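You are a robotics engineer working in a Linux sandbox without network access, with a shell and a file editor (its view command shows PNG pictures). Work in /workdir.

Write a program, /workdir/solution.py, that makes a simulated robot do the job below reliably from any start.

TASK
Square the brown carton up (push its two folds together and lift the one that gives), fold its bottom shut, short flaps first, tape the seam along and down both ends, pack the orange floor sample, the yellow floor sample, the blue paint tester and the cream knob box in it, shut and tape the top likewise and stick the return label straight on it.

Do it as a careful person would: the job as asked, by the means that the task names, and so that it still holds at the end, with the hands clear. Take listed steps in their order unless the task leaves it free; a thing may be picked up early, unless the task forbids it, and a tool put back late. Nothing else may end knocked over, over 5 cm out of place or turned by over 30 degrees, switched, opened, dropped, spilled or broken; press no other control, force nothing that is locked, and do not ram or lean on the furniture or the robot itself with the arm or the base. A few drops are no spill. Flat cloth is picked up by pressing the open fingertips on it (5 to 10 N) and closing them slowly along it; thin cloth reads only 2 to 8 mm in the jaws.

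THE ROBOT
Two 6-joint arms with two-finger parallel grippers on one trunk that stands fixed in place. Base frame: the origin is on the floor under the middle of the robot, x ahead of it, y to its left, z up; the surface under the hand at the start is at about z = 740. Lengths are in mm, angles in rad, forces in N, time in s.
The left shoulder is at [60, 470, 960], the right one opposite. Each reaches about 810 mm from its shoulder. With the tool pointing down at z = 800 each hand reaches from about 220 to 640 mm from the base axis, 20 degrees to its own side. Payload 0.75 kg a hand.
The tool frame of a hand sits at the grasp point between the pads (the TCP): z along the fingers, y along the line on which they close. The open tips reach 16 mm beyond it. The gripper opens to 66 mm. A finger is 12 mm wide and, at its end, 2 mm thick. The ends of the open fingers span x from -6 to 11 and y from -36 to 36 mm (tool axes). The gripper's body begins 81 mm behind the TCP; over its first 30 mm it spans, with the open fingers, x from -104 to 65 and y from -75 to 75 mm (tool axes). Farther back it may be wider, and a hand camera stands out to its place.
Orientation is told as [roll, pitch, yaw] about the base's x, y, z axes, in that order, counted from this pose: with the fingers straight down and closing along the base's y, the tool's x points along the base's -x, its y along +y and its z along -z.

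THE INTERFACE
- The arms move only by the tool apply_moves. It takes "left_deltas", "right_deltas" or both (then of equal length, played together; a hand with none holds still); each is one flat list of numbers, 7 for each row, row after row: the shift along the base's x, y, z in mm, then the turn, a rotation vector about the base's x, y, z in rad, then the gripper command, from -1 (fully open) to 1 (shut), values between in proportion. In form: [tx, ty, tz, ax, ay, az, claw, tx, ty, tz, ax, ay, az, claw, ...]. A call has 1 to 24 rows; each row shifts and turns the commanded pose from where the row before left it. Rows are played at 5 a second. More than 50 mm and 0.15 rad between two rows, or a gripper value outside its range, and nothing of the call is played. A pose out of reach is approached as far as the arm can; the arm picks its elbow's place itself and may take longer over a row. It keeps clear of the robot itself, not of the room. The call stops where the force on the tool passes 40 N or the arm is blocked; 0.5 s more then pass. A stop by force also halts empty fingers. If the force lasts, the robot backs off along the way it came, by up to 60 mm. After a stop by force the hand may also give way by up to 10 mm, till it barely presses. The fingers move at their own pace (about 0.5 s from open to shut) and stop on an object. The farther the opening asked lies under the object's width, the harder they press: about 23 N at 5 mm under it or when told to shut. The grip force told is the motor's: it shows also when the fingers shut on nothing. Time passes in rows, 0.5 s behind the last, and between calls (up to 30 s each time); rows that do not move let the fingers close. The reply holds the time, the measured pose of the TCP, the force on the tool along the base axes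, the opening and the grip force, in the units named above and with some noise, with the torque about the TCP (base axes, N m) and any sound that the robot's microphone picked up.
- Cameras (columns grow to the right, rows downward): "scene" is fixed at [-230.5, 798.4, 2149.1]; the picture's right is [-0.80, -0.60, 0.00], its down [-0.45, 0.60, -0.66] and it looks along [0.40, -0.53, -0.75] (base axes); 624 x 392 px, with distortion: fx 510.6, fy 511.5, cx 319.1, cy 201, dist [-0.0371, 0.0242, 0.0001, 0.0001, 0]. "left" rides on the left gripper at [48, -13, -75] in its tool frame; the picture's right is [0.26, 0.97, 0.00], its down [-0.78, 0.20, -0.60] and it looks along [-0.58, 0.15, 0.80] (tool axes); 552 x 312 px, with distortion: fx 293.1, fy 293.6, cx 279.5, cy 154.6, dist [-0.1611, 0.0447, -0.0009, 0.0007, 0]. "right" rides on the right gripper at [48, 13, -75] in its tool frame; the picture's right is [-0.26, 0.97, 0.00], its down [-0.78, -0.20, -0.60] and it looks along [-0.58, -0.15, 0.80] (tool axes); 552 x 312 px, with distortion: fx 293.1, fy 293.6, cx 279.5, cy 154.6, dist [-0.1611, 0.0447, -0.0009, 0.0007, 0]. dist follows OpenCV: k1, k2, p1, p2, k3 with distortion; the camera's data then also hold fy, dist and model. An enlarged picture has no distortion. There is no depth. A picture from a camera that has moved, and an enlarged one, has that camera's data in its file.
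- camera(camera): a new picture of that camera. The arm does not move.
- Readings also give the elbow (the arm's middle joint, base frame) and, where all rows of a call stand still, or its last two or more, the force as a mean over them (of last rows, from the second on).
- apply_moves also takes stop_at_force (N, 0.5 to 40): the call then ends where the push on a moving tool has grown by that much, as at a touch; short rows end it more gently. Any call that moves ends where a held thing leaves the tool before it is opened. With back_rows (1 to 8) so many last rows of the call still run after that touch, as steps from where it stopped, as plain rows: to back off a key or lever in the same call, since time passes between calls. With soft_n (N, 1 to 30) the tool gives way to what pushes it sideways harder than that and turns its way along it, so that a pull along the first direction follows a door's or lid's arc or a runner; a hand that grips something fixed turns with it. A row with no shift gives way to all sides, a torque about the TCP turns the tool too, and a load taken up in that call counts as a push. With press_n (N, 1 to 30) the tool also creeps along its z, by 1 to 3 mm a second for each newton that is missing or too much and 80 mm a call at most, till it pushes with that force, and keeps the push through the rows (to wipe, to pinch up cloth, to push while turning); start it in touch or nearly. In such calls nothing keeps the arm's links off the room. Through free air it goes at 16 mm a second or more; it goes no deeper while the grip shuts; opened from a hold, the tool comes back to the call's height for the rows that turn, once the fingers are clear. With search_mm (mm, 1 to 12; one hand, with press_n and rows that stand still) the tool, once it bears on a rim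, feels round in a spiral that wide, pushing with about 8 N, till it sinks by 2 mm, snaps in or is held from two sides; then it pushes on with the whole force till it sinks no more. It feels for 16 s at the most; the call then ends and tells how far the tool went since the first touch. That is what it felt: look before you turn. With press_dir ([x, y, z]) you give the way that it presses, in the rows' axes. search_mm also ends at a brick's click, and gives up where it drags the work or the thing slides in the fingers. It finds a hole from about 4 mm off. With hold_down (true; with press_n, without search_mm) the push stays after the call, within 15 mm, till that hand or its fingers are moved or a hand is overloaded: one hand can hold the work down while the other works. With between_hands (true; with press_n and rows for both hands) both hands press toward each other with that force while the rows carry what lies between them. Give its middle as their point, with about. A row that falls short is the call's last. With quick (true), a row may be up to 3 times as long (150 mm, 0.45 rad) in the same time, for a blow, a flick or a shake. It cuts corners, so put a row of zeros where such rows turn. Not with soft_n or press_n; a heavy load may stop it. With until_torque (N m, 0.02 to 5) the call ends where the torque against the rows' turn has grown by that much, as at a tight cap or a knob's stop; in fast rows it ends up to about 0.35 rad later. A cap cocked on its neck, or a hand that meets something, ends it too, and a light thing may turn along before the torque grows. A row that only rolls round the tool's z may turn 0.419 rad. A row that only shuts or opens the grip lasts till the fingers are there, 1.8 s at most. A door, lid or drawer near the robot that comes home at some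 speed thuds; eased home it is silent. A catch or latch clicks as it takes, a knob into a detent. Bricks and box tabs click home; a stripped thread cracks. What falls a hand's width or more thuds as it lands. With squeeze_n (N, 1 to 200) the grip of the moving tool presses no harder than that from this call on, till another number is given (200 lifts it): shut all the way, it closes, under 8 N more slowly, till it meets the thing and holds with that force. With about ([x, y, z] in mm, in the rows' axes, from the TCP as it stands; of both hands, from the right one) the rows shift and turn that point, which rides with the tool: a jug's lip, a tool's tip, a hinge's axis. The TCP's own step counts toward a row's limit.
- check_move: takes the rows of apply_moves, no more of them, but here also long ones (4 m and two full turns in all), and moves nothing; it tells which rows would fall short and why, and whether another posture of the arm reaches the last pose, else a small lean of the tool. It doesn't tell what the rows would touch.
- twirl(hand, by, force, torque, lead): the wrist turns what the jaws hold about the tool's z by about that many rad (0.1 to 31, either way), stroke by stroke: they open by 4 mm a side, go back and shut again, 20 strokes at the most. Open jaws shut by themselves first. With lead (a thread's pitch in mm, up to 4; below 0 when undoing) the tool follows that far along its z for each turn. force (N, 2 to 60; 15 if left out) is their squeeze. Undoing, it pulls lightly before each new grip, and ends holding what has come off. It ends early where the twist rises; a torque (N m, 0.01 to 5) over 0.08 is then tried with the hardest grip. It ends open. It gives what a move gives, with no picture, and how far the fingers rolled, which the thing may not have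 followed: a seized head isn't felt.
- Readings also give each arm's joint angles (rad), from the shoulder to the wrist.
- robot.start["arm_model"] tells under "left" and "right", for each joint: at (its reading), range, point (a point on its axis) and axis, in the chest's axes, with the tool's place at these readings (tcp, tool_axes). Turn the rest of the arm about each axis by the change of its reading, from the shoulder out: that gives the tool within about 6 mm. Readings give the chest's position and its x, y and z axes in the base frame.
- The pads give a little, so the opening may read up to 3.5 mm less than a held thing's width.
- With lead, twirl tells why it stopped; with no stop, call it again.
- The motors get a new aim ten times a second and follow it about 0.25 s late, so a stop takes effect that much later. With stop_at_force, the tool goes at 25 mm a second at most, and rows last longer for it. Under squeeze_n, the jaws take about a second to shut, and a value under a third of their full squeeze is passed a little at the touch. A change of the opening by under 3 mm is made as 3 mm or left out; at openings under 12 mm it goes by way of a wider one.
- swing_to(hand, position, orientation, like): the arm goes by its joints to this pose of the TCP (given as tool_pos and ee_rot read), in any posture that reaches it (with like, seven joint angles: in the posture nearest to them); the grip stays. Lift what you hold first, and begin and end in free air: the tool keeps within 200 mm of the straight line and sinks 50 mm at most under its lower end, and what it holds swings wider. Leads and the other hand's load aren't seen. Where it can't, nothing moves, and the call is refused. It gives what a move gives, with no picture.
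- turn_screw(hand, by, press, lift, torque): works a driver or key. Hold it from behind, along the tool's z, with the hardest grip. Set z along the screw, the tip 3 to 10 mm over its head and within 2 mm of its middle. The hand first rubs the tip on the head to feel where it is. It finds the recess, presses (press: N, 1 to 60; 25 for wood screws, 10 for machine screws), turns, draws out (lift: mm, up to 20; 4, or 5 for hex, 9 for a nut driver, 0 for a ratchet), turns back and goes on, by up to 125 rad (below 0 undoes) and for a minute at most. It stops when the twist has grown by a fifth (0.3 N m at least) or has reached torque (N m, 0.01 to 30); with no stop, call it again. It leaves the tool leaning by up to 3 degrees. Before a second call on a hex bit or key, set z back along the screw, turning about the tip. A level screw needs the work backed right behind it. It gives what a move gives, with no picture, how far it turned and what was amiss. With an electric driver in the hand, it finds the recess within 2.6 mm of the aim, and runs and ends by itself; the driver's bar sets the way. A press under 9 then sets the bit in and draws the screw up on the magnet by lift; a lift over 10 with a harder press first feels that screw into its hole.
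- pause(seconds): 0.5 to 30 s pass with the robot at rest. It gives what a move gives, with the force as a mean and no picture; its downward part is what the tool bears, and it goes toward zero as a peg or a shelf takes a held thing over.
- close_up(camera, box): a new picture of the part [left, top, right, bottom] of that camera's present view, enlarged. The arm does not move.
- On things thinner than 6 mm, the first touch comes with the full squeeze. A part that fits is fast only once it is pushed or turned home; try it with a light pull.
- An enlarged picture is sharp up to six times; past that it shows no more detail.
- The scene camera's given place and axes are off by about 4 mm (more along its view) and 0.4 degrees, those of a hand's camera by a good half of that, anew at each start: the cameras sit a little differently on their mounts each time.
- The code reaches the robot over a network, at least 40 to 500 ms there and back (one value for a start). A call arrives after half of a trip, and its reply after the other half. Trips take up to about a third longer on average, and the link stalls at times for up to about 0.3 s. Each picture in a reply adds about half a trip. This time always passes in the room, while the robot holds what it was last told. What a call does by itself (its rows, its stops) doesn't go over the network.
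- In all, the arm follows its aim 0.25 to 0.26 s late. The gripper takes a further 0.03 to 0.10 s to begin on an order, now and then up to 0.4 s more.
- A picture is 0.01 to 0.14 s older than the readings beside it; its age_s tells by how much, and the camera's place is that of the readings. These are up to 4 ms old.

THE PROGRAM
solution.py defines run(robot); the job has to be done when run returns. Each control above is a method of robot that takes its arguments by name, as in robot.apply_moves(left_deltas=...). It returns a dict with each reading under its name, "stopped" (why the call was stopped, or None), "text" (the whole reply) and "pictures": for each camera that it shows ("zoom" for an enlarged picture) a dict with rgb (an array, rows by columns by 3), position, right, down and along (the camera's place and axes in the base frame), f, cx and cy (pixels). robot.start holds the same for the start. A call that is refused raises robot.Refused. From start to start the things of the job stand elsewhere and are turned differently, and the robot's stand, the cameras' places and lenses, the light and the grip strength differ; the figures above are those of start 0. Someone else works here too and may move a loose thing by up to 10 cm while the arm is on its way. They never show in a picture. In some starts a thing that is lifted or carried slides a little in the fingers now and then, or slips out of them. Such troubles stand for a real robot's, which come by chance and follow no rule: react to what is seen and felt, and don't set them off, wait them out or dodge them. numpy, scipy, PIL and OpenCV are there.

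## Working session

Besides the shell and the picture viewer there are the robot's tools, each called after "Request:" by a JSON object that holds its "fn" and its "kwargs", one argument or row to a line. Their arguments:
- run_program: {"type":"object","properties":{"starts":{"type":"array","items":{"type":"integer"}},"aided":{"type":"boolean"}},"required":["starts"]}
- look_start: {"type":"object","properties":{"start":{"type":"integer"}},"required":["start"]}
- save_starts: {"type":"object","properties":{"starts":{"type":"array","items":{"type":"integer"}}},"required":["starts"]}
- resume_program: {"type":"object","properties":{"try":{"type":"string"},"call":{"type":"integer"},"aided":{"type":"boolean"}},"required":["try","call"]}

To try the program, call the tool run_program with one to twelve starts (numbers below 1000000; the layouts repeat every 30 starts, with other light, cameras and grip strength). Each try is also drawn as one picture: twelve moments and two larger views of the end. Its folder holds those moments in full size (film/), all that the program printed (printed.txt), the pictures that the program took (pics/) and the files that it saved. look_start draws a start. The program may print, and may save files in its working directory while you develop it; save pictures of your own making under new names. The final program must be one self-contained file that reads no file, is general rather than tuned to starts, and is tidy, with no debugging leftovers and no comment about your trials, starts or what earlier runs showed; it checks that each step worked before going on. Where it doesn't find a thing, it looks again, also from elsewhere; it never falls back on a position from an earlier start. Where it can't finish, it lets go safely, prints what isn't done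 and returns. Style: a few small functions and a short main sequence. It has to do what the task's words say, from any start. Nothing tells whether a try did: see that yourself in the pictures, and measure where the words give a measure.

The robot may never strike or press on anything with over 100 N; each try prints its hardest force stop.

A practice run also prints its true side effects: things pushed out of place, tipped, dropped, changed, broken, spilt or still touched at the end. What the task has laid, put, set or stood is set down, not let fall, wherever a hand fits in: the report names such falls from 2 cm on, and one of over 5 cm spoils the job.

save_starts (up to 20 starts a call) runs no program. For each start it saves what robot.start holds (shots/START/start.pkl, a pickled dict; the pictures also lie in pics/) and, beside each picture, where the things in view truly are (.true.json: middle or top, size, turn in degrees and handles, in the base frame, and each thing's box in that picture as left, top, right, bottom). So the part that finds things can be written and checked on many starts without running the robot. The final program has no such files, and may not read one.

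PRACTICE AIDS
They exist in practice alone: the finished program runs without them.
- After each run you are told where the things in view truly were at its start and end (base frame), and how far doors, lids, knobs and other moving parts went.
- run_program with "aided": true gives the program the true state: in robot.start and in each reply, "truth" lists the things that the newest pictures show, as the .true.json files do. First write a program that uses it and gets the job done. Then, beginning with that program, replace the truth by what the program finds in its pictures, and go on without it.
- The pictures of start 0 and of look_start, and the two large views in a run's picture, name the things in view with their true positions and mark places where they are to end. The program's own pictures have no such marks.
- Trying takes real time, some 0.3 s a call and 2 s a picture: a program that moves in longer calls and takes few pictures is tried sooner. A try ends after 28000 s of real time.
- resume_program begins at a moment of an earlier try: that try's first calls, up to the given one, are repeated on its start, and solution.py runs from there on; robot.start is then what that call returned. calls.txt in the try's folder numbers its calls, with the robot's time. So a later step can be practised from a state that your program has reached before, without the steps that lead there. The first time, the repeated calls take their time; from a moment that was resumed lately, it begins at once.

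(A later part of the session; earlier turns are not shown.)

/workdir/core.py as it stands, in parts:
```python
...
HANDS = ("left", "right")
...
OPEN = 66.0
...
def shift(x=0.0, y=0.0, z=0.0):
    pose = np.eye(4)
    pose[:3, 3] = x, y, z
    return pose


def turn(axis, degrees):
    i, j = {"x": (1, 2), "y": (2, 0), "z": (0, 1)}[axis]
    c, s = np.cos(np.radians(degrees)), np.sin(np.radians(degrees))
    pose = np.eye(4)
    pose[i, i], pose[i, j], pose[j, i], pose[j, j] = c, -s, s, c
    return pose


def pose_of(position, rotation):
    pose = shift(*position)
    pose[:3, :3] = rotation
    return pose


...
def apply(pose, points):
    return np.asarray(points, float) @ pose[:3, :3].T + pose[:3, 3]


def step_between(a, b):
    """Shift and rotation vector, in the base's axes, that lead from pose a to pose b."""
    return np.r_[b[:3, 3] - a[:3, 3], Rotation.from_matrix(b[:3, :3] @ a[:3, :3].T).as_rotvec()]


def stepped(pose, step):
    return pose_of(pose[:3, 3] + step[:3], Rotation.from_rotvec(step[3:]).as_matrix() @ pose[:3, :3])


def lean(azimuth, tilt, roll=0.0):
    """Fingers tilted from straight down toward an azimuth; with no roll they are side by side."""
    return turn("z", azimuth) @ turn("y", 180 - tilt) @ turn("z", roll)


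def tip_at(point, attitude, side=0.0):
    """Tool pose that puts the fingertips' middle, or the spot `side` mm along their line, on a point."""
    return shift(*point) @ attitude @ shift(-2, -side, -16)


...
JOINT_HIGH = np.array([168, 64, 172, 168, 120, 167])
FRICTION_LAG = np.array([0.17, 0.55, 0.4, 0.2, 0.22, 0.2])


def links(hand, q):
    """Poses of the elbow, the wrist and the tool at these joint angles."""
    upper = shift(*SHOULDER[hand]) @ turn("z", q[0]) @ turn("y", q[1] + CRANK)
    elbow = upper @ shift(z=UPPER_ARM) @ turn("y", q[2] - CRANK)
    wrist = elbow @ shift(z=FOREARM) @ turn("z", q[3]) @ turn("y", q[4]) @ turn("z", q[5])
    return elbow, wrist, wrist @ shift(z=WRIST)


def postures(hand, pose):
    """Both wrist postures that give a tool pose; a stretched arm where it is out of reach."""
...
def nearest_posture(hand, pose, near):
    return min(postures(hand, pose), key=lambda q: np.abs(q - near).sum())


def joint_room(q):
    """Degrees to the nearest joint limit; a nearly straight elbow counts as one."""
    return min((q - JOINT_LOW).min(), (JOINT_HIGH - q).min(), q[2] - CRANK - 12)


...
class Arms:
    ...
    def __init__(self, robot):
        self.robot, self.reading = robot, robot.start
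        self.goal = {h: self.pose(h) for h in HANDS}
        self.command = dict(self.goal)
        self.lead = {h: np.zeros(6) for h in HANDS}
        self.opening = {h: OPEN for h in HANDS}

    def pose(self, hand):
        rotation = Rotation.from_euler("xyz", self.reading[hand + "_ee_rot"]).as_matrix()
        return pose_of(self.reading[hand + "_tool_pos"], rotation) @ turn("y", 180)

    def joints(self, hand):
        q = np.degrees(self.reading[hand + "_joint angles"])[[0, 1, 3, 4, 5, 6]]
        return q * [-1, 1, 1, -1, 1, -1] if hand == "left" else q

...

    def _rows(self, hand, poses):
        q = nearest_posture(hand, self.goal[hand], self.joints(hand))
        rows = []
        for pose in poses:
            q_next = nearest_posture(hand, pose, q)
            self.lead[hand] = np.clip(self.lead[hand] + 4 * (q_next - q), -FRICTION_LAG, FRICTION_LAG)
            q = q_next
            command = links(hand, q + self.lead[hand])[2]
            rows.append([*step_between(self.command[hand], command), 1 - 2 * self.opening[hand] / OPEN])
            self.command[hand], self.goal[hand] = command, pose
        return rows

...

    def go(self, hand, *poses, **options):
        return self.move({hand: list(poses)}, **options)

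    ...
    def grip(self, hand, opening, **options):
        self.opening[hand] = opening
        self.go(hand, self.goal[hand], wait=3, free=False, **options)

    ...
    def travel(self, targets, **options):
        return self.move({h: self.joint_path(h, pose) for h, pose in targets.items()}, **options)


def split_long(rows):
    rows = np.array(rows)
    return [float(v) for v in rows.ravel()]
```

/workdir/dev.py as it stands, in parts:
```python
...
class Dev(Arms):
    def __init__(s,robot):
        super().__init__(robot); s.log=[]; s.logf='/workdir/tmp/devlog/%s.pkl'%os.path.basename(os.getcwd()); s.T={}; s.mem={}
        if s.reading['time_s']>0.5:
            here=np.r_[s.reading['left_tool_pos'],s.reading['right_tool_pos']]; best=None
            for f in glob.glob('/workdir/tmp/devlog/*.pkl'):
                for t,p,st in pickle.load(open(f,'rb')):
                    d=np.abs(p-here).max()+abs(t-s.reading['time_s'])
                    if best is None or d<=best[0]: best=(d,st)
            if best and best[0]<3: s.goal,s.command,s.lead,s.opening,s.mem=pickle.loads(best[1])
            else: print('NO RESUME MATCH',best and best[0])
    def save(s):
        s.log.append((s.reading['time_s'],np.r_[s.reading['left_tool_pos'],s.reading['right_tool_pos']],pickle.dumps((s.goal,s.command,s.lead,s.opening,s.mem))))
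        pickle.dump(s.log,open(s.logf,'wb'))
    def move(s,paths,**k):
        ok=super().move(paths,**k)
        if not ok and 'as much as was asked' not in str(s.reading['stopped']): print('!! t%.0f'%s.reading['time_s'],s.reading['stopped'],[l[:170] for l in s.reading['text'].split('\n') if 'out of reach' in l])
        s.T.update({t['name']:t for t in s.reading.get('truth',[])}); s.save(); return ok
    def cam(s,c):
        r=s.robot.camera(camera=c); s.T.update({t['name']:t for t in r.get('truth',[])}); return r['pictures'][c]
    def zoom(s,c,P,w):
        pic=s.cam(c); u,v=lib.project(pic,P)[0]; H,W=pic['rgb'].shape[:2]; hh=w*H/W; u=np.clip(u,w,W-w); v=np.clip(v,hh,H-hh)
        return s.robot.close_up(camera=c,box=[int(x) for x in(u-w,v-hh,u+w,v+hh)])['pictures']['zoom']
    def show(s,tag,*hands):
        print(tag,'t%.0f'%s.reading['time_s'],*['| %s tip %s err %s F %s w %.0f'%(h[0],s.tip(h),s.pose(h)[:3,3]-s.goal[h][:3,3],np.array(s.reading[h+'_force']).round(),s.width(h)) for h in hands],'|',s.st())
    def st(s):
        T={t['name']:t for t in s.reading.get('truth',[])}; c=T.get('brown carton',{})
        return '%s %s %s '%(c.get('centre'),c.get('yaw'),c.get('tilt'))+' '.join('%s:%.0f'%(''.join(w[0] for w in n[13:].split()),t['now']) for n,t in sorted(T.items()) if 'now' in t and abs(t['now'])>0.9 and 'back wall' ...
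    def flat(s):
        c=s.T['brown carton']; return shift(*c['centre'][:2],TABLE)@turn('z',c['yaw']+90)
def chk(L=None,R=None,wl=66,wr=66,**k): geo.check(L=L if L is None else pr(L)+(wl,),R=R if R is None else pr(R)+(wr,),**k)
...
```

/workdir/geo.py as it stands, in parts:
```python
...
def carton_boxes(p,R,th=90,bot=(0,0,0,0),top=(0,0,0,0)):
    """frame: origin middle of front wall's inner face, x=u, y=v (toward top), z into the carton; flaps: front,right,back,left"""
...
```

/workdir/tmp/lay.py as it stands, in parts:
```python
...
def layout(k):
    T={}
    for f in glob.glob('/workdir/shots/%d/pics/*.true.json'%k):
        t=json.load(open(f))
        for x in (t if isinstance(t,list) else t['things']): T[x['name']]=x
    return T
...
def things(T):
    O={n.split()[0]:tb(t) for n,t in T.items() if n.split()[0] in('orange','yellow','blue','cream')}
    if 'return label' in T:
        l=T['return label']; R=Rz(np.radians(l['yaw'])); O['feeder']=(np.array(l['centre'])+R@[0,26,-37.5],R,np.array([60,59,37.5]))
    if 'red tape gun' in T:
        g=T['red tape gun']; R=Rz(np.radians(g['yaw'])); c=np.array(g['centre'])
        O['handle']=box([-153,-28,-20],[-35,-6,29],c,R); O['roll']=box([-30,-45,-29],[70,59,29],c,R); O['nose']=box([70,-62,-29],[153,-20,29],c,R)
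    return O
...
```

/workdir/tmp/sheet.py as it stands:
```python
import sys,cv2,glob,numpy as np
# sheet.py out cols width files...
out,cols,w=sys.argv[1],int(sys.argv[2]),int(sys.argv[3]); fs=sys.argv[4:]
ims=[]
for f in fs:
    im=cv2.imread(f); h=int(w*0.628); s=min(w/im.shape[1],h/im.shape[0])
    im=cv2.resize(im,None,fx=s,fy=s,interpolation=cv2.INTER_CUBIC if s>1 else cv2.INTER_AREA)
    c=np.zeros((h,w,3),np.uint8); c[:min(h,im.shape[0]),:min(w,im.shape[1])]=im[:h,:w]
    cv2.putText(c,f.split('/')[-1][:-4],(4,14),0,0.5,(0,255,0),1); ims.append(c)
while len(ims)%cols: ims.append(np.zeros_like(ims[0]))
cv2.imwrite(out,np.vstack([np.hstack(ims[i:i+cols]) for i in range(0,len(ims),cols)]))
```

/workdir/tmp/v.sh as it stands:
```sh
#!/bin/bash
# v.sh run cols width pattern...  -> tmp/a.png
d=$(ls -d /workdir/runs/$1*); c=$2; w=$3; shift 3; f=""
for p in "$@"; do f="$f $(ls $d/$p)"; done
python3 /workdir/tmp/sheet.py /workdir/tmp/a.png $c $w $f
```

Request:
{"fn": "resume_program", "kwargs": {
  "try": "031_start20",
  "call": 40,
  "aided": true
}}

```text
start 20: the program ran to its end; ended at 230 s after 9 calls; force stops 0; side effects: sample carton front bottom is still touched; picture: runs/032_start20/film.png
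truly, at the start (base frame, mm): brown carton middle [428.0, 70.0, 742.0], turned -90.0 degrees; orange floor sample middle [304.0, 298.0, 750.0], turned 29.0 degrees; brown carton inside top [383.0, 70.0, 823.0], turned -90.0 degrees; yellow floor sample middle [416.0, 275.0, 750.0], turned -92.0 degrees; blue paint tester middle [637.0, 248.0, 760.0], turned 18.0 degrees; cream knob box middle [484.0, 366.0, 759.0], turned -83.0 degrees; return label middle [648.0, -200.0, 815.0], turned -90.0 degrees; brown carton back bottom flap middle [337.0, -90.0, 751.0], turned to 0.0 degrees (shut 90.0, open 0.0); brown carton front bottom flap middle [337.0, 70.0, 742.0], turned to 0.0 degrees (shut 90.0, open 0.0); brown carton back wall middle [428.0, -90.0, 751.0], turned to 178.0 degrees (shut 90.0, open 0.0); brown carton left bottom flap middle [341.0, 100.0, 748.0], turned to 0.0 degrees (shut 90.0, open 0.0); brown carton left wall middle [428.0, 100.0, 748.0], turned to 2.0 degrees (shut 90.0, open 0.0); brown carton left top flap middle [515.0, 100.0, 748.0], turned to 0.0 degrees (shut 90.0, open 0.0); brown carton back top flap middle [519.0, -90.0, 751.0], turned to 0.0 degrees (shut 90.0, open 0.0); brown carton front top flap middle [519.0, 70.0, 742.0], turned to 0.0 degrees (shut 90.0, open 0.0); red tape gun middle [452.0, -318.0, 769.0], turned 5.0 degrees
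truly, at the end (base frame, mm): brown carton middle [453.0, 68.0, 742.0], turned -87.0 degrees; orange floor sample middle [304.0, 298.0, 750.0], turned 29.0 degrees; brown carton inside top [409.0, 65.0, 824.0], turned -87.0 degrees; yellow floor sample middle [416.0, 275.0, 750.0], turned -92.0 degrees; blue paint tester middle [637.0, 248.0, 760.0], turned 18.0 degrees; cream knob box middle [484.0, 366.0, 759.0], turned -83.0 degrees; return label middle [648.0, -200.0, 815.0], turned -90.0 degrees; brown carton front bottom flap middle [362.0, 63.0, 742.0], turned to -0.0 degrees (shut 90.0, open 0.0); brown carton back bottom flap middle [375.0, -19.0, 907.0], turned to -36.2 degrees (shut 90.0, open 0.0); brown carton right bottom flap middle [375.0, -91.0, 810.0], turned to -3.0 degrees (shut 90.0, open 0.0); brown carton right wall middle [463.0, -85.0, 811.0], turned to 59.0 degrees (shut 90.0, open 0.0); brown carton left bottom flap middle [362.0, 133.0, 813.0], turned to -0.2 degrees (shut 90.0, open 0.0); brown carton back wall middle [458.0, -14.0, 883.0], turned to 121.0 degrees (shut 90.0, open 0.0); brown carton left wall middle [449.0, 138.0, 813.0], turned to 59.0 degrees (shut 90.0, open 0.0); brown carton front top flap middle [545.0, 73.0, 742.0], turned to 0.4 degrees (shut 90.0, open 0.0); brown carton back top flap middle [549.0, -9.0, 883.0], turned to -0.1 degrees (shut 90.0, open 0.0)
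truly, parts that move: brown carton back bottom flap turns from 90 (shut) to 0 (open) degrees: 0 at the start, -38.2 to 0 on the way, -36.2 at the end; brown carton front bottom flap turns from 90 (shut) to 0 (open) degrees: 0 at the start, -0.1 to 0.3 on the way, -0 at the end; brown carton back wall turns from 90 (shut) to 0 (open) degrees: 178 at the start, 68.6 to 178 on the way, 121 at the end; brown carton left bottom flap turns from 90 (shut) to 0 (open) degrees: 0 at the start, -0.3 to 0 on the way, -0.2 at the end; brown carton left wall turns from 90 (shut) to 0 (open) degrees: 2 at the start, 2 to 111.4 on the way, 59 at the end; brown carton left top flap turns from 90 (shut) to 0 (open) degrees: 0 at the start, -0.2 to 0 on the way, -0.2 at the end; brown carton back top flap turns from 90 (shut) to 0 (open) degrees: 0 at the start, -0.1 to 0 on the way, -0.1 at the end; brown carton front top flap turns from 90 (shut) to 0 (open) degrees: 0 at the start, 0 to 0.6 on the way, 0.4 at the end
open t166 | r tip [363.9  51.9 919.5] err [-1.8  4.5 -2.1] F [-2. -2. -0.] w 40 | [454.0, 68.0, 742.0] -87.0 0 bbf:-36 lw:59 rbf:-3
away t168 | r tip [318.7  16.5 952.3] err [ 1.9  0.5 -8.3] F [ 2.  6. -2.] w 40 | [454.0, 68.0, 742.0] -87.0 0 bbf:-36 lw:59 rbf:-3
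later t199 | [453.0, 68.0, 742.0] -87.0 0 bbf:-36 lw:59 rbf:-3
later t230 | [453.0, 68.0, 742.0] -87.0 0 bbf:-36 lw:59 rbf:-3
```

```bash
cd /workdir
cat > solution.py <<'E'
import sys
sys.path.insert(0,'/workdir')
from dev import *
def run(robot):
    a=Dev(robot); a.cam('scene'); F=a.flat()
    def flap(th,ph,u,r):
        t=np.radians(th); p=np.radians(ph)
        return [-50.5-r*np.cos(p),-(u-160+160*np.cos(t)),4.5+160*np.sin(t)+r*np.sin(p)]
    att=lean(0,52,0)@turn('x',-25)@turn('z',90)
    G=lambda th,r=45: F@tip_at(flap(th,38,235,45),att)@shift(z=45-r)
    a.go('right',shift(z=-8)@G(120),free=False); a.show(120,'right','left')
    p=a.pose('left'); a.go('left',shift(-12,0,12)@p,shift(-14,60,14)@p,shift(-14,260,30)@p,shift(-14,330,150)@p,step=25); a.show('L off','right'); F=a.flat()
    for lo,hi in((123,141),(144,162)):
        a.go('right',*[shift(z=-6)@G(t) for t in range(lo,hi+1,3)],free=False); a.show(hi,'right')
    robot.pause(seconds=5); F=a.flat()
    a.go('right',*[G(t) for t in range(159,100,-4)],free=False); a.show(103,'right')
    a.grip('right',40); a.show('open','right'); a.go('right',G(103,110),step=12); a.show('away','right')
E
```

```text
(no output)
```

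Request:
{"fn": "resume_program", "kwargs": {
  "try": "031_start20",
  "call": 40,
  "aided": true
}}

```text
start 20: the program ran to its end; ended at 93 s after 9 calls; force stops 0; side effects: none; picture: runs/033_start20/film.png
truly, at the start (base frame, mm): brown carton middle [428.0, 70.0, 742.0], turned -90.0 degrees; orange floor sample middle [304.0, 298.0, 750.0], turned 29.0 degrees; brown carton inside top [383.0, 70.0, 823.0], turned -90.0 degrees; yellow floor sample middle [416.0, 275.0, 750.0], turned -92.0 degrees; blue paint tester middle [637.0, 248.0, 760.0], turned 18.0 degrees; cream knob box middle [484.0, 366.0, 759.0], turned -83.0 degrees; return label middle [648.0, -200.0, 815.0], turned -90.0 degrees; brown carton back bottom flap middle [337.0, -90.0, 751.0], turned to 0.0 degrees (shut 90.0, open 0.0); brown carton front bottom flap middle [337.0, 70.0, 742.0], turned to 0.0 degrees (shut 90.0, open 0.0); brown carton back wall middle [428.0, -90.0, 751.0], turned to 178.0 degrees (shut 90.0, open 0.0); brown carton left bottom flap middle [341.0, 100.0, 748.0], turned to 0.0 degrees (shut 90.0, open 0.0); brown carton left wall middle [428.0, 100.0, 748.0], turned to 2.0 degrees (shut 90.0, open 0.0); brown carton left top flap middle [515.0, 100.0, 748.0], turned to 0.0 degrees (shut 90.0, open 0.0); brown carton back top flap middle [519.0, -90.0, 751.0], turned to 0.0 degrees (shut 90.0, open 0.0); brown carton front top flap middle [519.0, 70.0, 742.0], turned to 0.0 degrees (shut 90.0, open 0.0); red tape gun middle [452.0, -318.0, 769.0], turned 5.0 degrees
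truly, at the end (base frame, mm): brown carton middle [486.0, 104.0, 742.0], turned -83.0 degrees; orange floor sample middle [304.0, 298.0, 750.0], turned 29.0 degrees; brown carton inside top [442.0, 99.0, 823.0], turned -83.0 degrees; yellow floor sample middle [436.0, 339.0, 750.0], turned -88.0 degrees; blue paint tester middle [656.0, 257.0, 760.0], turned 2.0 degrees; cream knob box middle [484.0, 366.0, 759.0], turned -84.0 degrees; return label middle [648.0, -200.0, 815.0], turned -90.0 degrees; brown carton back bottom flap middle [394.0, 107.0, 910.0], turned to -7.4 degrees (shut 90.0, open 0.0); brown carton right bottom flap middle [412.0, -13.0, 824.0], turned to -4.0 degrees (shut 90.0, open 0.0); brown carton left bottom flap middle [385.0, 214.0, 823.0], turned to -3.0 degrees (shut 90.0, open 0.0); brown carton back wall middle [485.0, 117.0, 905.0], turned to 85.3 degrees (shut 90.0, open 0.0); brown carton right wall middle [499.0, 0.0, 824.0], turned to 94.7 degrees (shut 90.0, open 0.0); brown carton left wall middle [472.0, 222.0, 823.0], turned to 94.7 degrees (shut 90.0, open 0.0); brown carton front bottom flap middle [396.0, 93.0, 743.0], turned to 1.3 degrees (shut 90.0, open 0.0); brown carton back top flap middle [575.0, 128.0, 905.0], turned to -0.1 degrees (shut 90.0, open 0.0); brown carton left top flap middle [559.0, 232.0, 823.0], turned to -0.2 degrees (shut 90.0, open 0.0)
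truly, parts that move: brown carton back bottom flap turns from 90 (shut) to 0 (open) degrees: 0 at the start, -36.5 to 6.2 on the way, -7.4 at the end; brown carton front bottom flap turns from 90 (shut) to 0 (open) degrees: 0 at the start, -0.1 to 1.3 on the way, 1.3 at the end; brown carton back wall turns from 90 (shut) to 0 (open) degrees: 178 at the start, 45 to 178 on the way, 85.3 at the end; brown carton left bottom flap turns from 90 (shut) to 0 (open) degrees: 0 at the start, -3 to 0 on the way, -3 at the end; brown carton left wall turns from 90 (shut) to 0 (open) degrees: 2 at the start, 2 to 135.1 on the way, 94.7 at the end; brown carton left top flap turns from 90 (shut) to 0 (open) degrees: 0 at the start, -0.2 to 0 on the way, -0.2 at the end; brown carton back top flap turns from 90 (shut) to 0 (open) degrees: 0 at the start, -0.1 to 0 on the way, -0.1 at the end; brown carton front top flap turns from 90 (shut) to 0 (open) degrees: 0 at the start, 0 to 0.5 on the way, 0.5 at the end
120 t73 | r tip [360.5  76.8 906.3] err [-5.3  7.   3.2] F [-4. -5.  7.] w 2 | l tip [340.9 -19.9 744.5] err [ 4.8 -7.5 -0.7] F [-1.  5. 14.] w 0 | [452.0, 69.0, 742.0] -87.0 0 bbf:-35 lw:121 rbf:-17 rw:121
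L off t78 | r tip [363.8  79.6 909.2] err [-2.1  9.7  6. ] F [-0.  2.  6.] w 3 | [456.0, 74.0, 742.0] -89.0 0 bbf:-34 lbf:-3 lw:119 rbf:-4 rw:119
141 t80 | r tip [373.1 125.1 880. ] err [ 3.7  3.  12.7] F [-4. -8. 12.] w 3 | [466.0, 81.0, 742.0] -90.0 0 bbf:-32 lbf:-3 lw:135 rbf:-4 rw:135
162 t82 | r tip [386.3 157.7 872.7] err [17.1  7.5 55.7] F [ -8. -18.  29.] w 4 | [482.0, 114.0, 742.0] -89.0 0 bbf:-23 lbf:-3 lw:135 rbf:-4 rw:135
!! t88 None ['right hand out of reach, approached as far as the arm can: row 2 (row 2: joint 6 at its end (1 is at the shoulder); short by 8.0 mm and 0.0 rad)']
103 t88 | r tip [400.6 188.5 873.9] err [0. 0. 0.] F [ -8. -17.  24.] w 5 | [496.0, 145.0, 742.0] -90.0 0 bbf:-24 lbf:-3 lw:135 rbf:-4 rw:135
open t90 | r tip [392.9 185.8 837.4] err [ -7.4  -2.5 -35.7] F [-1. -1.  8.] w 41 | [502.0, 146.0, 742.0] -88.0 1 bbf:6 lbf:-3 lw:135 rbf:-4 rw:135
away t93 | r tip [345.1  34.3 902.2] err [ -5.3 -10.1 -60.9] F [ 2.  7. -3.] w 40 | [486.0, 104.0, 742.0] -83.0 0 bbf:-7 fbf:1 lbf:-3 lw:95 rbf:-4 rw:95
```

```bash
cd /workdir
ls runs; for d in runs/0{0,1,2}*; do n=$(ls $d/pics | grep -c zoom.png); [ $n -gt 0 ] && echo $d $(ls $d/pics | grep zoom.png); done
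```

```text
003_start5
004_start14
005_start20
006_start20
007_start20
008_start20
009_start20
010_start20
011_start20
012_start20
013_start20
014_start20
015_start20
016_start20
017_start20
018_start20
019_start20
020_start20
021_start20
022_start20
023_start20
024_start20
025_start20
026_start20
027_start20
027_start25
028_start20
029_start20
030_start20
031_start20
032_start20
033_start20
runs/003_start5 001_zoom.png 002_zoom.png 003_zoom.png 004_zoom.png
runs/006_start20 003_zoom.png 004_zoom.png 005_zoom.png 006_zoom.png
runs/007_start20 007_zoom.png 012_zoom.png 018_zoom.png 024_zoom.png 030_zoom.png 035_zoom.png 041_zoom.png 046_zoom.png 051_zoom.png
runs/008_start20 004_zoom.png 008_zoom.png 011_zoom.png 018_zoom.png 020_zoom.png 022_zoom.png
runs/009_start20 004_zoom.png 007_zoom.png 010_zoom.png 019_zoom.png
runs/012_start20 004_zoom.png 010_zoom.png 016_zoom.png
runs/017_start20 017_zoom.png
runs/018_start20 038_zoom.png 048_zoom.png 054_zoom.png
runs/019_start20 070_zoom.png 080_zoom.png 090_zoom.png
runs/020_start20 071_zoom.png 081_zoom.png 091_zoom.png
```

```bash
cd /workdir; python3 tmp/sheet.py tmp/a.png 3 520 runs/006_start20/pics/00{3,4,5,6}_zoom.png runs/017_start20/pics/017_zoom.png runs/018_start20/pics/0{38,48,54}_zoom.png runs/020_start20/pics/071_zoom.png
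```

```text
(no output)
```

View /workdir/tmp/a.png

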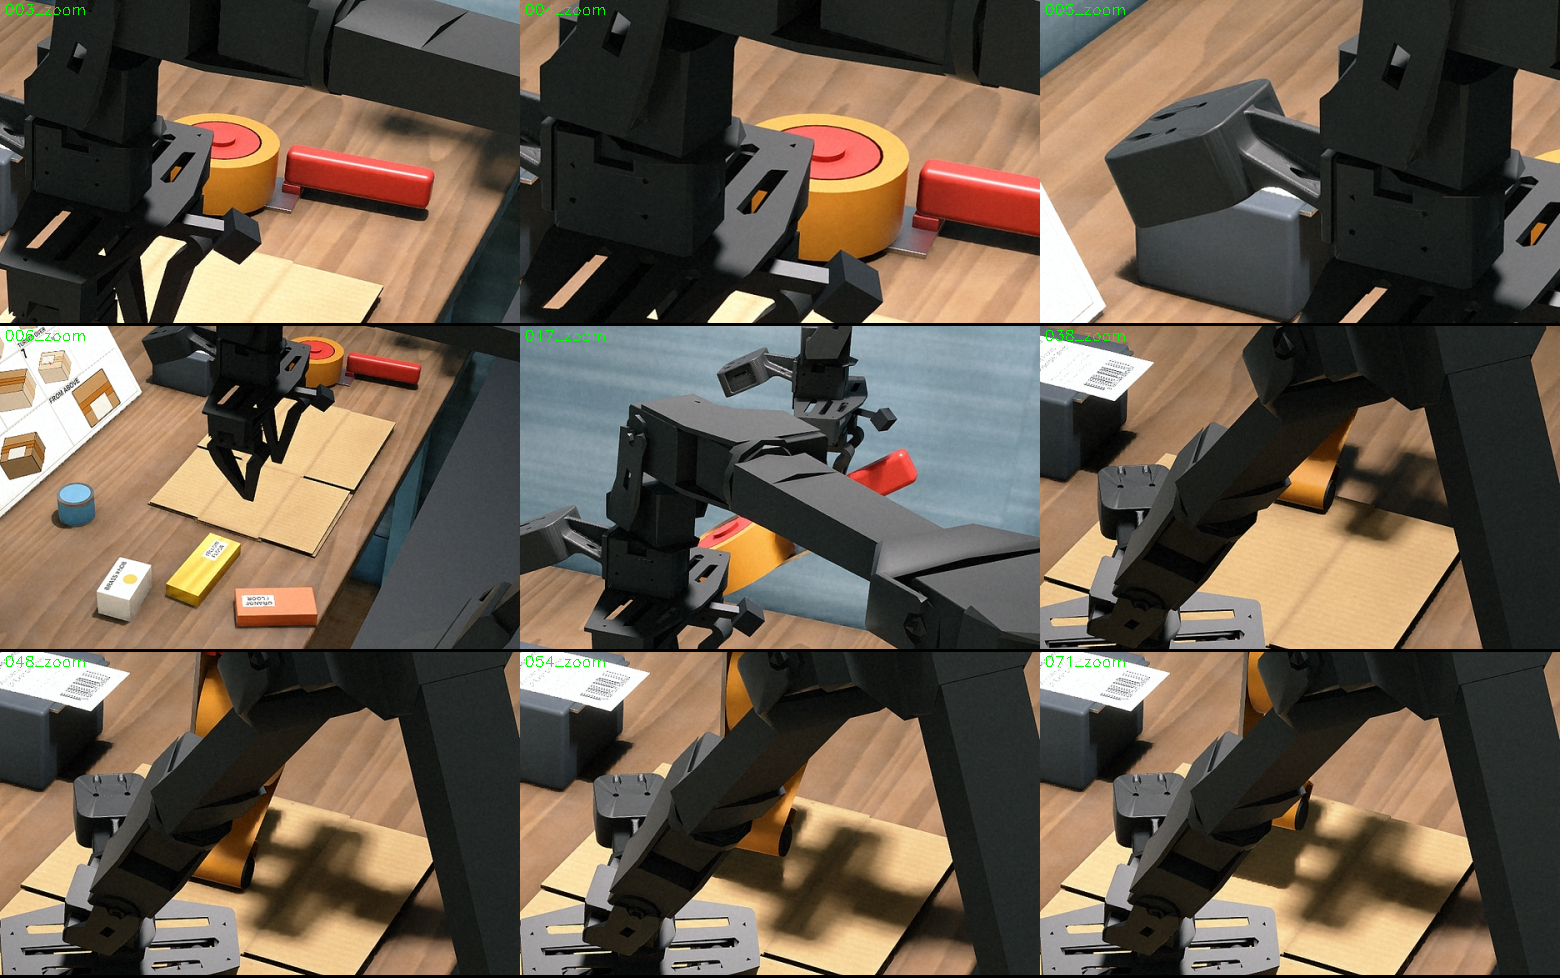

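```bash
cd /workdir; cat > tmp/c2.py <<'E'
import sys; sys.path.insert(0,'/workdir')
from dev import *
K=np.array([43,265,227,10.4,37.1,10.4])
def jac(h,q):
    T=links(h,q)[2]; return np.column_stack([step_between(T,links(h,q+0.01*np.eye(6)[i])[2])/np.radians(0.01) for i in range(6)])
F=shift(456,74,740)@turn('z',1)
att=lean(0,52,0)@turn('x',-25)@turn('z',90)
for tip,err,f in(([386.3,157.7,872.7],[17.1,7.5,55.7],[-8,-18,29]),([373.1,125.1,880],[3.7,3,12.7],[-4,-8,12])):
    T=tip_at(tip,turn('z',1)@att); q=postures('right',T)[0]; J=jac('right',q); C=J[:3]@np.diag(1/K)@J[:3].T/1000
    print(C@f,err,np.linalg.inv(C).round(2).tolist())
T=tip_at([412.8,-19.7,831.1],lean(-8,36,90)); q=postures('left',T)[0]; J=jac('left',q); C=J[:3]@np.diag(1/K)@J[:3].T/1000
print(C@[-8,8,3],[-18.9,-13.7,-3.9]); print(C@[-7,1,-7],[-21,-6,-16.5]); print(C.round(2))
E
python3 tmp/c2.py
```

```text
[32.5  2.  80.8] [17.1, 7.5, 55.7] [[0.61, 0.95, -0.37], [0.95, 1.79, -0.65], [-0.37, -0.65, 0.52]]
[ 8.8  1.8 28.5] [3.7, 3, 12.7] [[0.61, 0.91, -0.38], [0.91, 1.7, -0.67], [-0.38, -0.67, 0.58]]
[-22.2   0.2  -8.2] [-18.9, -13.7, -3.9]
[-56.  -18.8 -28.4] [-21, -6, -16.5]
[[ 7.2  3.9  1.4]
 [ 3.9  4.2 -0.6]
 [ 1.4 -0.6  2.6]]
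```

```bash
cd /workdir; python3 - <<'E'
s=open('dev.py').read()
s=s.replace("""        ok=super().move(paths,**k)
""","""        c0={h:s.command[h] for h in paths}; rob=s.robot
        class Spy:
            def apply_moves(_,**kw):
                r=rob.apply_moves(**kw); s.reading=r
                if not r['stopped'] and 'press_n' not in kw:
                    for h in paths: open('/workdir/tmp/klog.txt','a').write(' '.join([h]+['%.4f'%v for v in np.r_[nearest_posture(h,s.command[h],s.joints(h)),s.joints(h),r[h+'_force'],r[h+'_torque']]])+'\\n')
                return r
        s.robot=Spy()
        try: ok=super().move(paths,**k)
        finally: s.robot=rob
""")
open('dev.py','w').write(s)
E
tail -12 runs/033_start20/calls.txt
cat > solution.py <<'E'
import sys
sys.path.insert(0,'/workdir')
from dev import *
def run(robot):
    a=Dev(robot); a.cam('scene'); F=a.flat()
    def flap(th,ph,u,r):
        t=np.radians(th); p=np.radians(ph)
        return [-50.5-r*np.cos(p),-(u-160+160*np.cos(t)),4.5+160*np.sin(t)+r*np.sin(p)]
    att=lean(0,52,0)@turn('x',-25)@turn('z',90)
    G=lambda th,r=45: F@tip_at(flap(th,38,235,45),att)@shift(z=45-r)
    robot.pause(seconds=8)
    for lo,hi in((132,120),(117,105)):
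        a.go('right',*[G(t) for t in range(lo,hi-1,-3)],free=False); a.show(hi,'right')
    a.grip('right',50); a.show('open','right'); a.go('right',G(103,125),step=12); a.show('away','right')
    a.go('right',shift(y=-200,z=40)@a.goal['right'])
    g=np.array([452,-318,769.])+turn('z',5)[:3,:3]@[110,-35,0]
    for att,d in((lean(0,10),170),(lean(90,25),200),(lean(-30,30),200)):
        p,R=lib.aim('right',g,d,att[:3,:3],0.25); a.opening['right']=66; a.travel({'right':pose_of(p,R)}); a.zoom('right',g,150)
E
```

```text
38 68.5 s apply_moves
39 70.2 s apply_moves
40 72.2 s apply_moves
41 72.3 s camera
42 73.2 s apply_moves
43 77.5 s apply_moves
44 79.5 s apply_moves
45 81.5 s apply_moves
46 87.0 s pause
47 88.1 s apply_moves
48 89.7 s apply_moves
49 93.2 s apply_moves
```

Request:
{"fn": "resume_program", "kwargs": {
  "try": "033_start20",
  "call": 44,
  "aided": true
}}

```text
start 20: the program ran to its end; ended at 118 s after 17 calls; force stops 0; side effects: none; picture: runs/034_start20/film.png
truly, at the start (base frame, mm): brown carton middle [428.0, 70.0, 742.0], turned -90.0 degrees; orange floor sample middle [304.0, 298.0, 750.0], turned 29.0 degrees; brown carton inside top [383.0, 70.0, 823.0], turned -90.0 degrees; yellow floor sample middle [416.0, 275.0, 750.0], turned -92.0 degrees; blue paint tester middle [637.0, 248.0, 760.0], turned 18.0 degrees; cream knob box middle [484.0, 366.0, 759.0], turned -83.0 degrees; return label middle [648.0, -200.0, 815.0], turned -90.0 degrees; brown carton back bottom flap middle [337.0, -90.0, 751.0], turned to 0.0 degrees (shut 90.0, open 0.0); brown carton front bottom flap middle [337.0, 70.0, 742.0], turned to 0.0 degrees (shut 90.0, open 0.0); brown carton back wall middle [428.0, -90.0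, 751.0], turned to 178.0 degrees (shut 90.0, open 0.0); brown carton left bottom flap middle [341.0, 100.0, 748.0], turned to 0.0 degrees (shut 90.0, open 0.0); brown carton left wall middle [428.0, 100.0, 748.0], turned to 2.0 degrees (shut 90.0, open 0.0); brown carton left top flap middle [515.0, 100.0, 748.0], turned to 0.0 degrees (shut 90.0, open 0.0); brown carton back top flap middle [519.0, -90.0, 751.0], turned to 0.0 degrees (shut 90.0, open 0.0); brown carton front top flap middle [519.0, 70.0, 742.0], turned to 0.0 degrees (shut 90.0, open 0.0); red tape gun middle [452.0, -318.0, 769.0], turned 5.0 degrees
truly, at the end (base frame, mm): brown carton middle [469.0, 64.0, 742.0], turned -90.0 degrees; orange floor sample middle [304.0, 298.0, 750.0], turned 29.0 degrees; brown carton inside top [424.0, 64.0, 823.0], turned -90.0 degrees; yellow floor sample middle [416.0, 275.0, 750.0], turned -92.0 degrees; blue paint tester middle [637.0, 248.0, 760.0], turned 18.0 degrees; cream knob box middle [484.0, 366.0, 759.0], turned -83.0 degrees; return label middle [648.0, -200.0, 815.0], turned -90.0 degrees; label feeder middle [674.0, -200.0, 777.0], turned -90.0 degrees; brown carton left bottom flap middle [382.0, 182.0, 823.0], turned to -2.9 degrees (shut 90.0, open 0.0); brown carton left wall middle [469.0, 179.0, 824.0], turned to 92.3 degrees (shut 90.0, open 0.0); red tape gun middle [452.0, -318.0, 769.0], turned 5.0 degrees; brown carton back bottom flap middle [385.0, 71.0, 929.0], turned to -36.4 degrees (shut 90.0, open 0.0); brown carton right top flap middle [556.0, -45.0, 823.0], turned to 0.5 degrees (shut 90.0, open 0.0); brown carton left top flap middle [557.0, 179.0, 824.0], turned to -0.2 degrees (shut 90.0, open 0.0); brown carton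 back wall middle [469.0, 71.0, 905.0], turned to 87.7 degrees (shut 90.0, open 0.0); brown carton front bottom flap middle [377.0, 64.0, 742.0], turned to 0.3 degrees (shut 90.0, open 0.0)
truly, parts that move: brown carton back bottom flap turns from 90 (shut) to 0 (open) degrees: 0 at the start, -36.5 to 0 on the way, -36.4 at the end; brown carton front bottom flap turns from 90 (shut) to 0 (open) degrees: 0 at the start, -0.1 to 0.3 on the way, 0.3 at the end; brown carton back wall turns from 90 (shut) to 0 (open) degrees: 178 at the start, 45 to 178 on the way, 87.7 at the end; brown carton left bottom flap turns from 90 (shut) to 0 (open) degrees: 0 at the start, -2.9 to 0 on the way, -2.9 at the end; brown carton left wall turns from 90 (shut) to 0 (open) degrees: 2 at the start, 2 to 135 on the way, 92.3 at the end; brown carton left top flap turns from 90 (shut) to 0 (open) degrees: 0 at the start, -0.2 to 0 on the way, -0.2 at the end; brown carton back top flap turns from 90 (shut) to 0 (open) degrees: 0 at the start, -0.1 to 0 on the way, -0.1 at the end; brown carton front top flap turns from 90 (shut) to 0 (open) degrees: 0 at the start, 0 to 0 on the way, 0 at the end
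120 t90 | r tip [378.3  89.4 901.7] err [-1.7  3.4 -9.1] F [ 2.  8. -1.] w 2 | [468.0, 64.0, 742.0] -90.0 0 bbf:-36 lbf:-3 lw:125 rbf:-4 rw:125
105 t91 | r tip [378.1  51.3 920.8] err [-1.9  3.8 -6. ] F [1. 7. 0.] w 2 | [469.0, 64.0, 742.0] -90.0 0 bbf:-36 lbf:-3 lw:110 rbf:-4 rw:110
open t94 | r tip [378.2  51.3 921.5] err [-1.8  3.8 -5.4] F [-1. -0. -0.] w 50 | [469.0, 64.0, 742.0] -90.0 0 bbf:-36 lbf:-3 lw:92 rbf:-4 rw:92
away t96 | r tip [324.2   9.8 965.5] err [ 1.4  1.7 -7.1] F [ 2.  7. -1.] w 50 | [469.0, 64.0, 742.0] -90.0 0 bbf:-36 lbf:-3 lw:92 rbf:-4 rw:92
!! t118 None ["right hand out of reach, approached as far as the arm can: row 15 (row 15: the arm can't take that pose from this posture; short by 7.0 mm and 0.087 rad)"]
```

```bash
cd /workdir; cat runs/034_start20/calls.txt | tail -14; bash tmp/v.sh 034 2 760 'pics/*zoom.png' 'film/11*'
```

```text
48 91.3 s apply_moves
49 93.9 s apply_moves
50 95.9 s apply_moves
51 97.9 s apply_moves
52 103.3 s apply_moves
53 108.7 s apply_moves
54 108.7 s camera
55 108.8 s close_up
56 114.2 s apply_moves
57 114.3 s camera
58 114.4 s close_up
59 118.1 s apply_moves
60 118.1 s camera
61 118.2 s close_up
```

View /workdir/tmp/a.png

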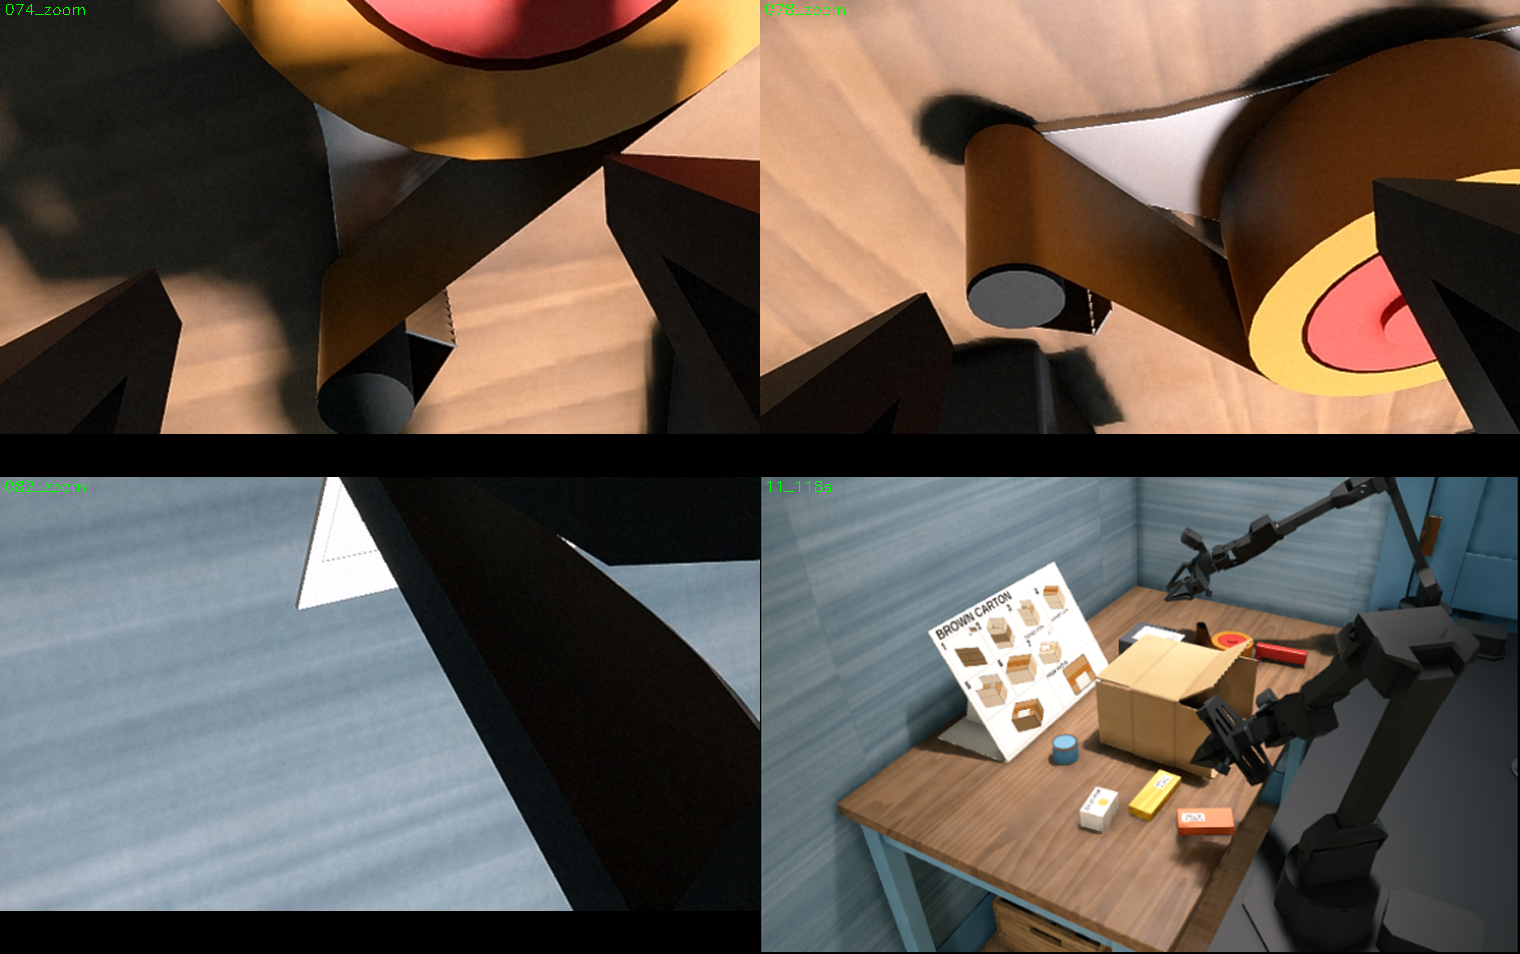

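```bash
cd /workdir
python3 - <<'E'
s=open('core.py').read()
s=s.replace("""FRICTION_LAG = np.array([0.17, 0.55, 0.4, 0.2, 0.22, 0.2])
""","""FRICTION_LAG = np.array([0.17, 0.55, 0.4, 0.2, 0.22, 0.2])
STIFFNESS = np.array([43, 265, 227, 10.4, 37.1, 10.4]) * 1000
""")
s=s.replace('''def joint_room(q):''','''def deflection(hand, q, force, point):
    """Degrees by which the joints' aims must lead for a point of the tool to exert a force."""
    spots = np.array([apply(links(hand, q + np.degrees(1e-4) * way)[2], point) for way in np.eye(7, 6)])
    return np.degrees((spots[:6] - spots[6]) @ force / 1e-4 / STIFFNESS)


def joint_room(q):''')
a=s.index('    def _rows(self'); b=s.index('    def go(self')
s=s[:a]+'''    def _rows(self, hand, poses, forces):
        q = nearest_posture(hand, self.goal[hand], self.joints(hand))
        rows = []
        for pose, force in zip(poses, forces):
            q_next = nearest_posture(hand, pose, q)
            self.lead[hand] = np.clip(self.lead[hand] + 4 * (q_next - q), -FRICTION_LAG, FRICTION_LAG)
            q = q_next
            weight, middle = self.load[hand]
            extra = deflection(hand, q, force, self.contact[hand]) + deflection(hand, q, [0, 0, weight], middle)
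            command = links(hand, q + self.lead[hand] + extra)[2]
            rows += [*step_between(self.command[hand], command), 1 - 2 * self.opening[hand] / OPEN]
            self.command[hand], self.goal[hand], self.force[hand] = command, pose, force
        return [float(v) for v in rows]

    def move(self, paths, step=30.0, free=True, wait=0, push=None, **options):
        """Takes each hand through its poses; `free` says that they end touching nothing firm, and
        `push` gives for a hand the force that it exerts at each pose, or at all of them."""
        forces = {h: np.broadcast_to((push or {}).get(h, self.force[h]), (len(paths[h]), 3)) for h in paths}
        poses, pushes = {h: [self.goal[h]] for h in paths}, {h: [self.force[h]] for h in paths}
        for i, targets in enumerate(zip(*paths.values())):
            steps = {h: step_between(poses[h][-1], t) for h, t in zip(paths, targets)}
            n = 1 + int(max(max(np.linalg.norm(s[:3]) / step, np.linalg.norm(s[3:]) / 0.11,
                                np.linalg.norm(forces[h][i] - pushes[h][-1]) / 2.5) for h, s in steps.items()))
            for h in paths:
                poses[h] += [stepped(poses[h][-1], steps[h] * (k + 1) / n) for k in range(n)]
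                pushes[h] += list(np.linspace(pushes[h][-1], forces[h][i], n + 1)[1:])
        for h in paths:
            poses[h], pushes[h] = (rows[h][1:] + rows[h][-1:] * wait for rows in (poses, pushes))
        for k in range(0, len(poses[h]), 24):
            deltas = {h + "_deltas": self._rows(h, poses[h][k:k + 24], pushes[h][k:k + 24]) for h in paths}
            self.reading = self.robot.apply_moves(**deltas, **options)
            if self.reading["stopped"] or "out of reach" in self.reading["text"]:
                for h in paths:
                    self.goal[h] = self.command[h] = self.pose(h)
                    self.lead[h], self.force[h] = np.zeros(6), np.zeros(3)
                return False
        if free:
            for h in paths:
                self.command[h] = stepped(self.command[h], step_between(self.goal[h], self.pose(h)))
        return True

'''+s[b:]
s=s.replace("""        self.opening = {h: OPEN for h in HANDS}
""","""        self.opening = {h: OPEN for h in HANDS}
        self.force = {h: np.zeros(3) for h in HANDS}
        self.contact = {h: np.array([2, 0, 16.0]) for h in HANDS}
        self.load = {h: (0.0, np.zeros(3)) for h in HANDS}
""")
s=s.replace('''    def go(self, hand, *poses, **options):
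        return self.move({hand: list(poses)}, **options)''','''    def go(self, hand, *poses, push=None, **options):
        return self.move({hand: list(poses)}, push=None if push is None else {hand: push}, **options)''')
s=s[:s.index('\n\ndef split_long')]
open('core.py','w').write(s)
d=open('dev.py').read()
d=d.replace("s.goal,s.command,s.lead,s.opening,s.mem=pickle.loads(best[1])","s.restore(pickle.loads(best[1]))")
d=d.replace("pickle.dumps((s.goal,s.command,s.lead,s.opening,s.mem))","pickle.dumps((s.goal,s.command,s.lead,s.opening,s.mem,s.force,s.contact,s.load))")
d=d.replace("    def save(s):","""    def restore(s,st):
        s.goal,s.command,s.lead,s.opening,s.mem=st[:5]
        if len(st)>5: s.force,s.contact,s.load=st[5:8]
    def save(s):""")
d+='''
def Cb(C,th=90,bot=(0,0,0,0),top=(0,0,0,0)):
    """C: centre frame, X=v (to top flaps), Y=-u, Z=front->back"""
    T=C@shift(z=-80)@turn('z',-90); return geo.carton_boxes(T[:3,3],T[:3,:3],th,bot,top)
def truthC(T):
    """centre frame from truth of walls"""
    return {n[13:]:(t['centre'],t.get('now')) for n,t in T.items() if n.startswith('brown carton')}
'''
open('dev.py','w').write(d)
E
cat > tmp/c1.py <<'E'
import sys; sys.path.insert(0,'/workdir')
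from dev import *
from tmp.lay import *
O=things(layout(20))
for b in (0,30,60,90):
    s=b/90; C=shift(469*(1-s)+410*s,67*(1-s)-20*s,823+s*47+50*np.sin(np.pi*s))@turn('y',b)
    H={h:C@tip_at([-10,sg*113,22],turn('y',-45)@lean(-90*sg,55)) for h,sg in(('left',1),('right',-1))}
    chk(L=H['left'],R=H['right'],things={**O,**Cb(C,bot=(0,0,-36,0))},tag=str(b))
E
python3 tmp/c1.py | cut -c1-300; python3 -c "
import json,glob
t=json.load(open(glob.glob('/workdir/shots/20/pics/*scene.true.json')[0]))
t=t if isinstance(t,list) else t['things']
for x in t: 
    if x['name'] in('brown carton','brown carton back wall','red tape gun','brown carton inside'): print(x)
"
```

```text
{'name': 'brown carton', 'centre': [428.0, 70.0, 742.0], 'size': [220.0, 101.0, 4.0], 'yaw': -90.0, 'tilt': 0, 'foot_top_z': [740.0, 743.0], 'box': [319, 233, 358, 247]}
{'name': 'brown carton inside', 'top': [383.0, 70.0, 823.0], 'size': [208.0, 148.0], 'yaw': -90.0}
{'name': 'brown carton back wall', 'centre': [428.0, -90.0, 751.0], 'moves': 'turns', 'axis': [-1.0, 0.0, 0.0], 'pivot': [428.0, -200.0, 749.0], 'now': 178.0, 'shut_open': [90.0, 0.0], 'box': [347, 162, 410, 209]}
{'name': 'red tape gun', 'centre': [452.0, -318.0, 769.0], 'size': [307.0, 125.0, 58.0], 'yaw': 5.0, 'tilt': 0, 'foot_top_z': [740.0, 798.0], 'handles': [[360.0, -343.0, 769.0]], 'box': [358, 120, 450, 157]}Traceback (most recent call last):
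  File "/workdir/tmp/c1.py", line 7, in <module>
    H={h:C@tip_at([-10,sg*113,22],turn('y',-45)@lean(-90*sg,55)) for h,sg in(('left',1),('right',-1))}
                                  ~~~~~~~~~~~~~^~~~~~~~~~~~~~~~
ValueError: matmul: Input operand 1 has a mismatch in its core dimension 0, with gufunc signature (n?,k),(k,m?)->(n?,m?) (size 3 is different from 4)
```

```bash
cd /workdir; sed -i 's/from tmp.lay import \*/from tmp.lay import layout,things/' tmp/c1.py; python3 tmp/c1.py | cut -c1-300
```

```text
0 l d=332 q=[ -20.   27.  125. -122.   48. -155.] [(9, 'f+1_2', 'left'), (9, 'f-1_2', 'left'), (9, 'f-1_2', 'left_b')] r d=398 q=[ 39.  34. 109. 138.  35. 155.] [(9, 'f+1_2', 'right'), (9, 'f+1_2', 'right_b'), (9, 'f-1_2', 'right')] LR []
30 l d=393 q=[-22.  20. 110. -79.  46. 134.] [(9, 'f+1_2', 'left'), (9, 'f-1_2', 'left'), (9, 'f-1_2', 'left_b')] r d=426 q=[  31.   25.  102.   80.   39. -127.] [(9, 'f+1_2', 'right'), (9, 'f+1_2', 'right_b'), (9, 'f-1_2', 'right')] LR []
60 l d=457 q=[-22.  28.  93. -65.  64.  94.] [(9, 'f+1_2', 'left'), (9, 'f-1_2', 'left'), (9, 'f-1_2', 'left_b')] r d=464 q=[ 25.  30.  91.  65.  63. -92.] [(9, 'f+1_2', 'right'), (9, 'f+1_2', 'right_b'), (9, 'f-1_2', 'right')] LR []
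90 l d=503 q=[-24.  44.  79. -68.  79.  71.] [(9, 'f+1_2', 'left'), (9, 'f-1_2', 'left'), (9, 'f-1_2', 'left_b')] r d=488 q=[ 19.  42.  84.  66.  82. -75.] [(9, 'f+1_2', 'right'), (9, 'f+1_2', 'right_b'), (9, 'f-1_2', 'right')] LR []
```

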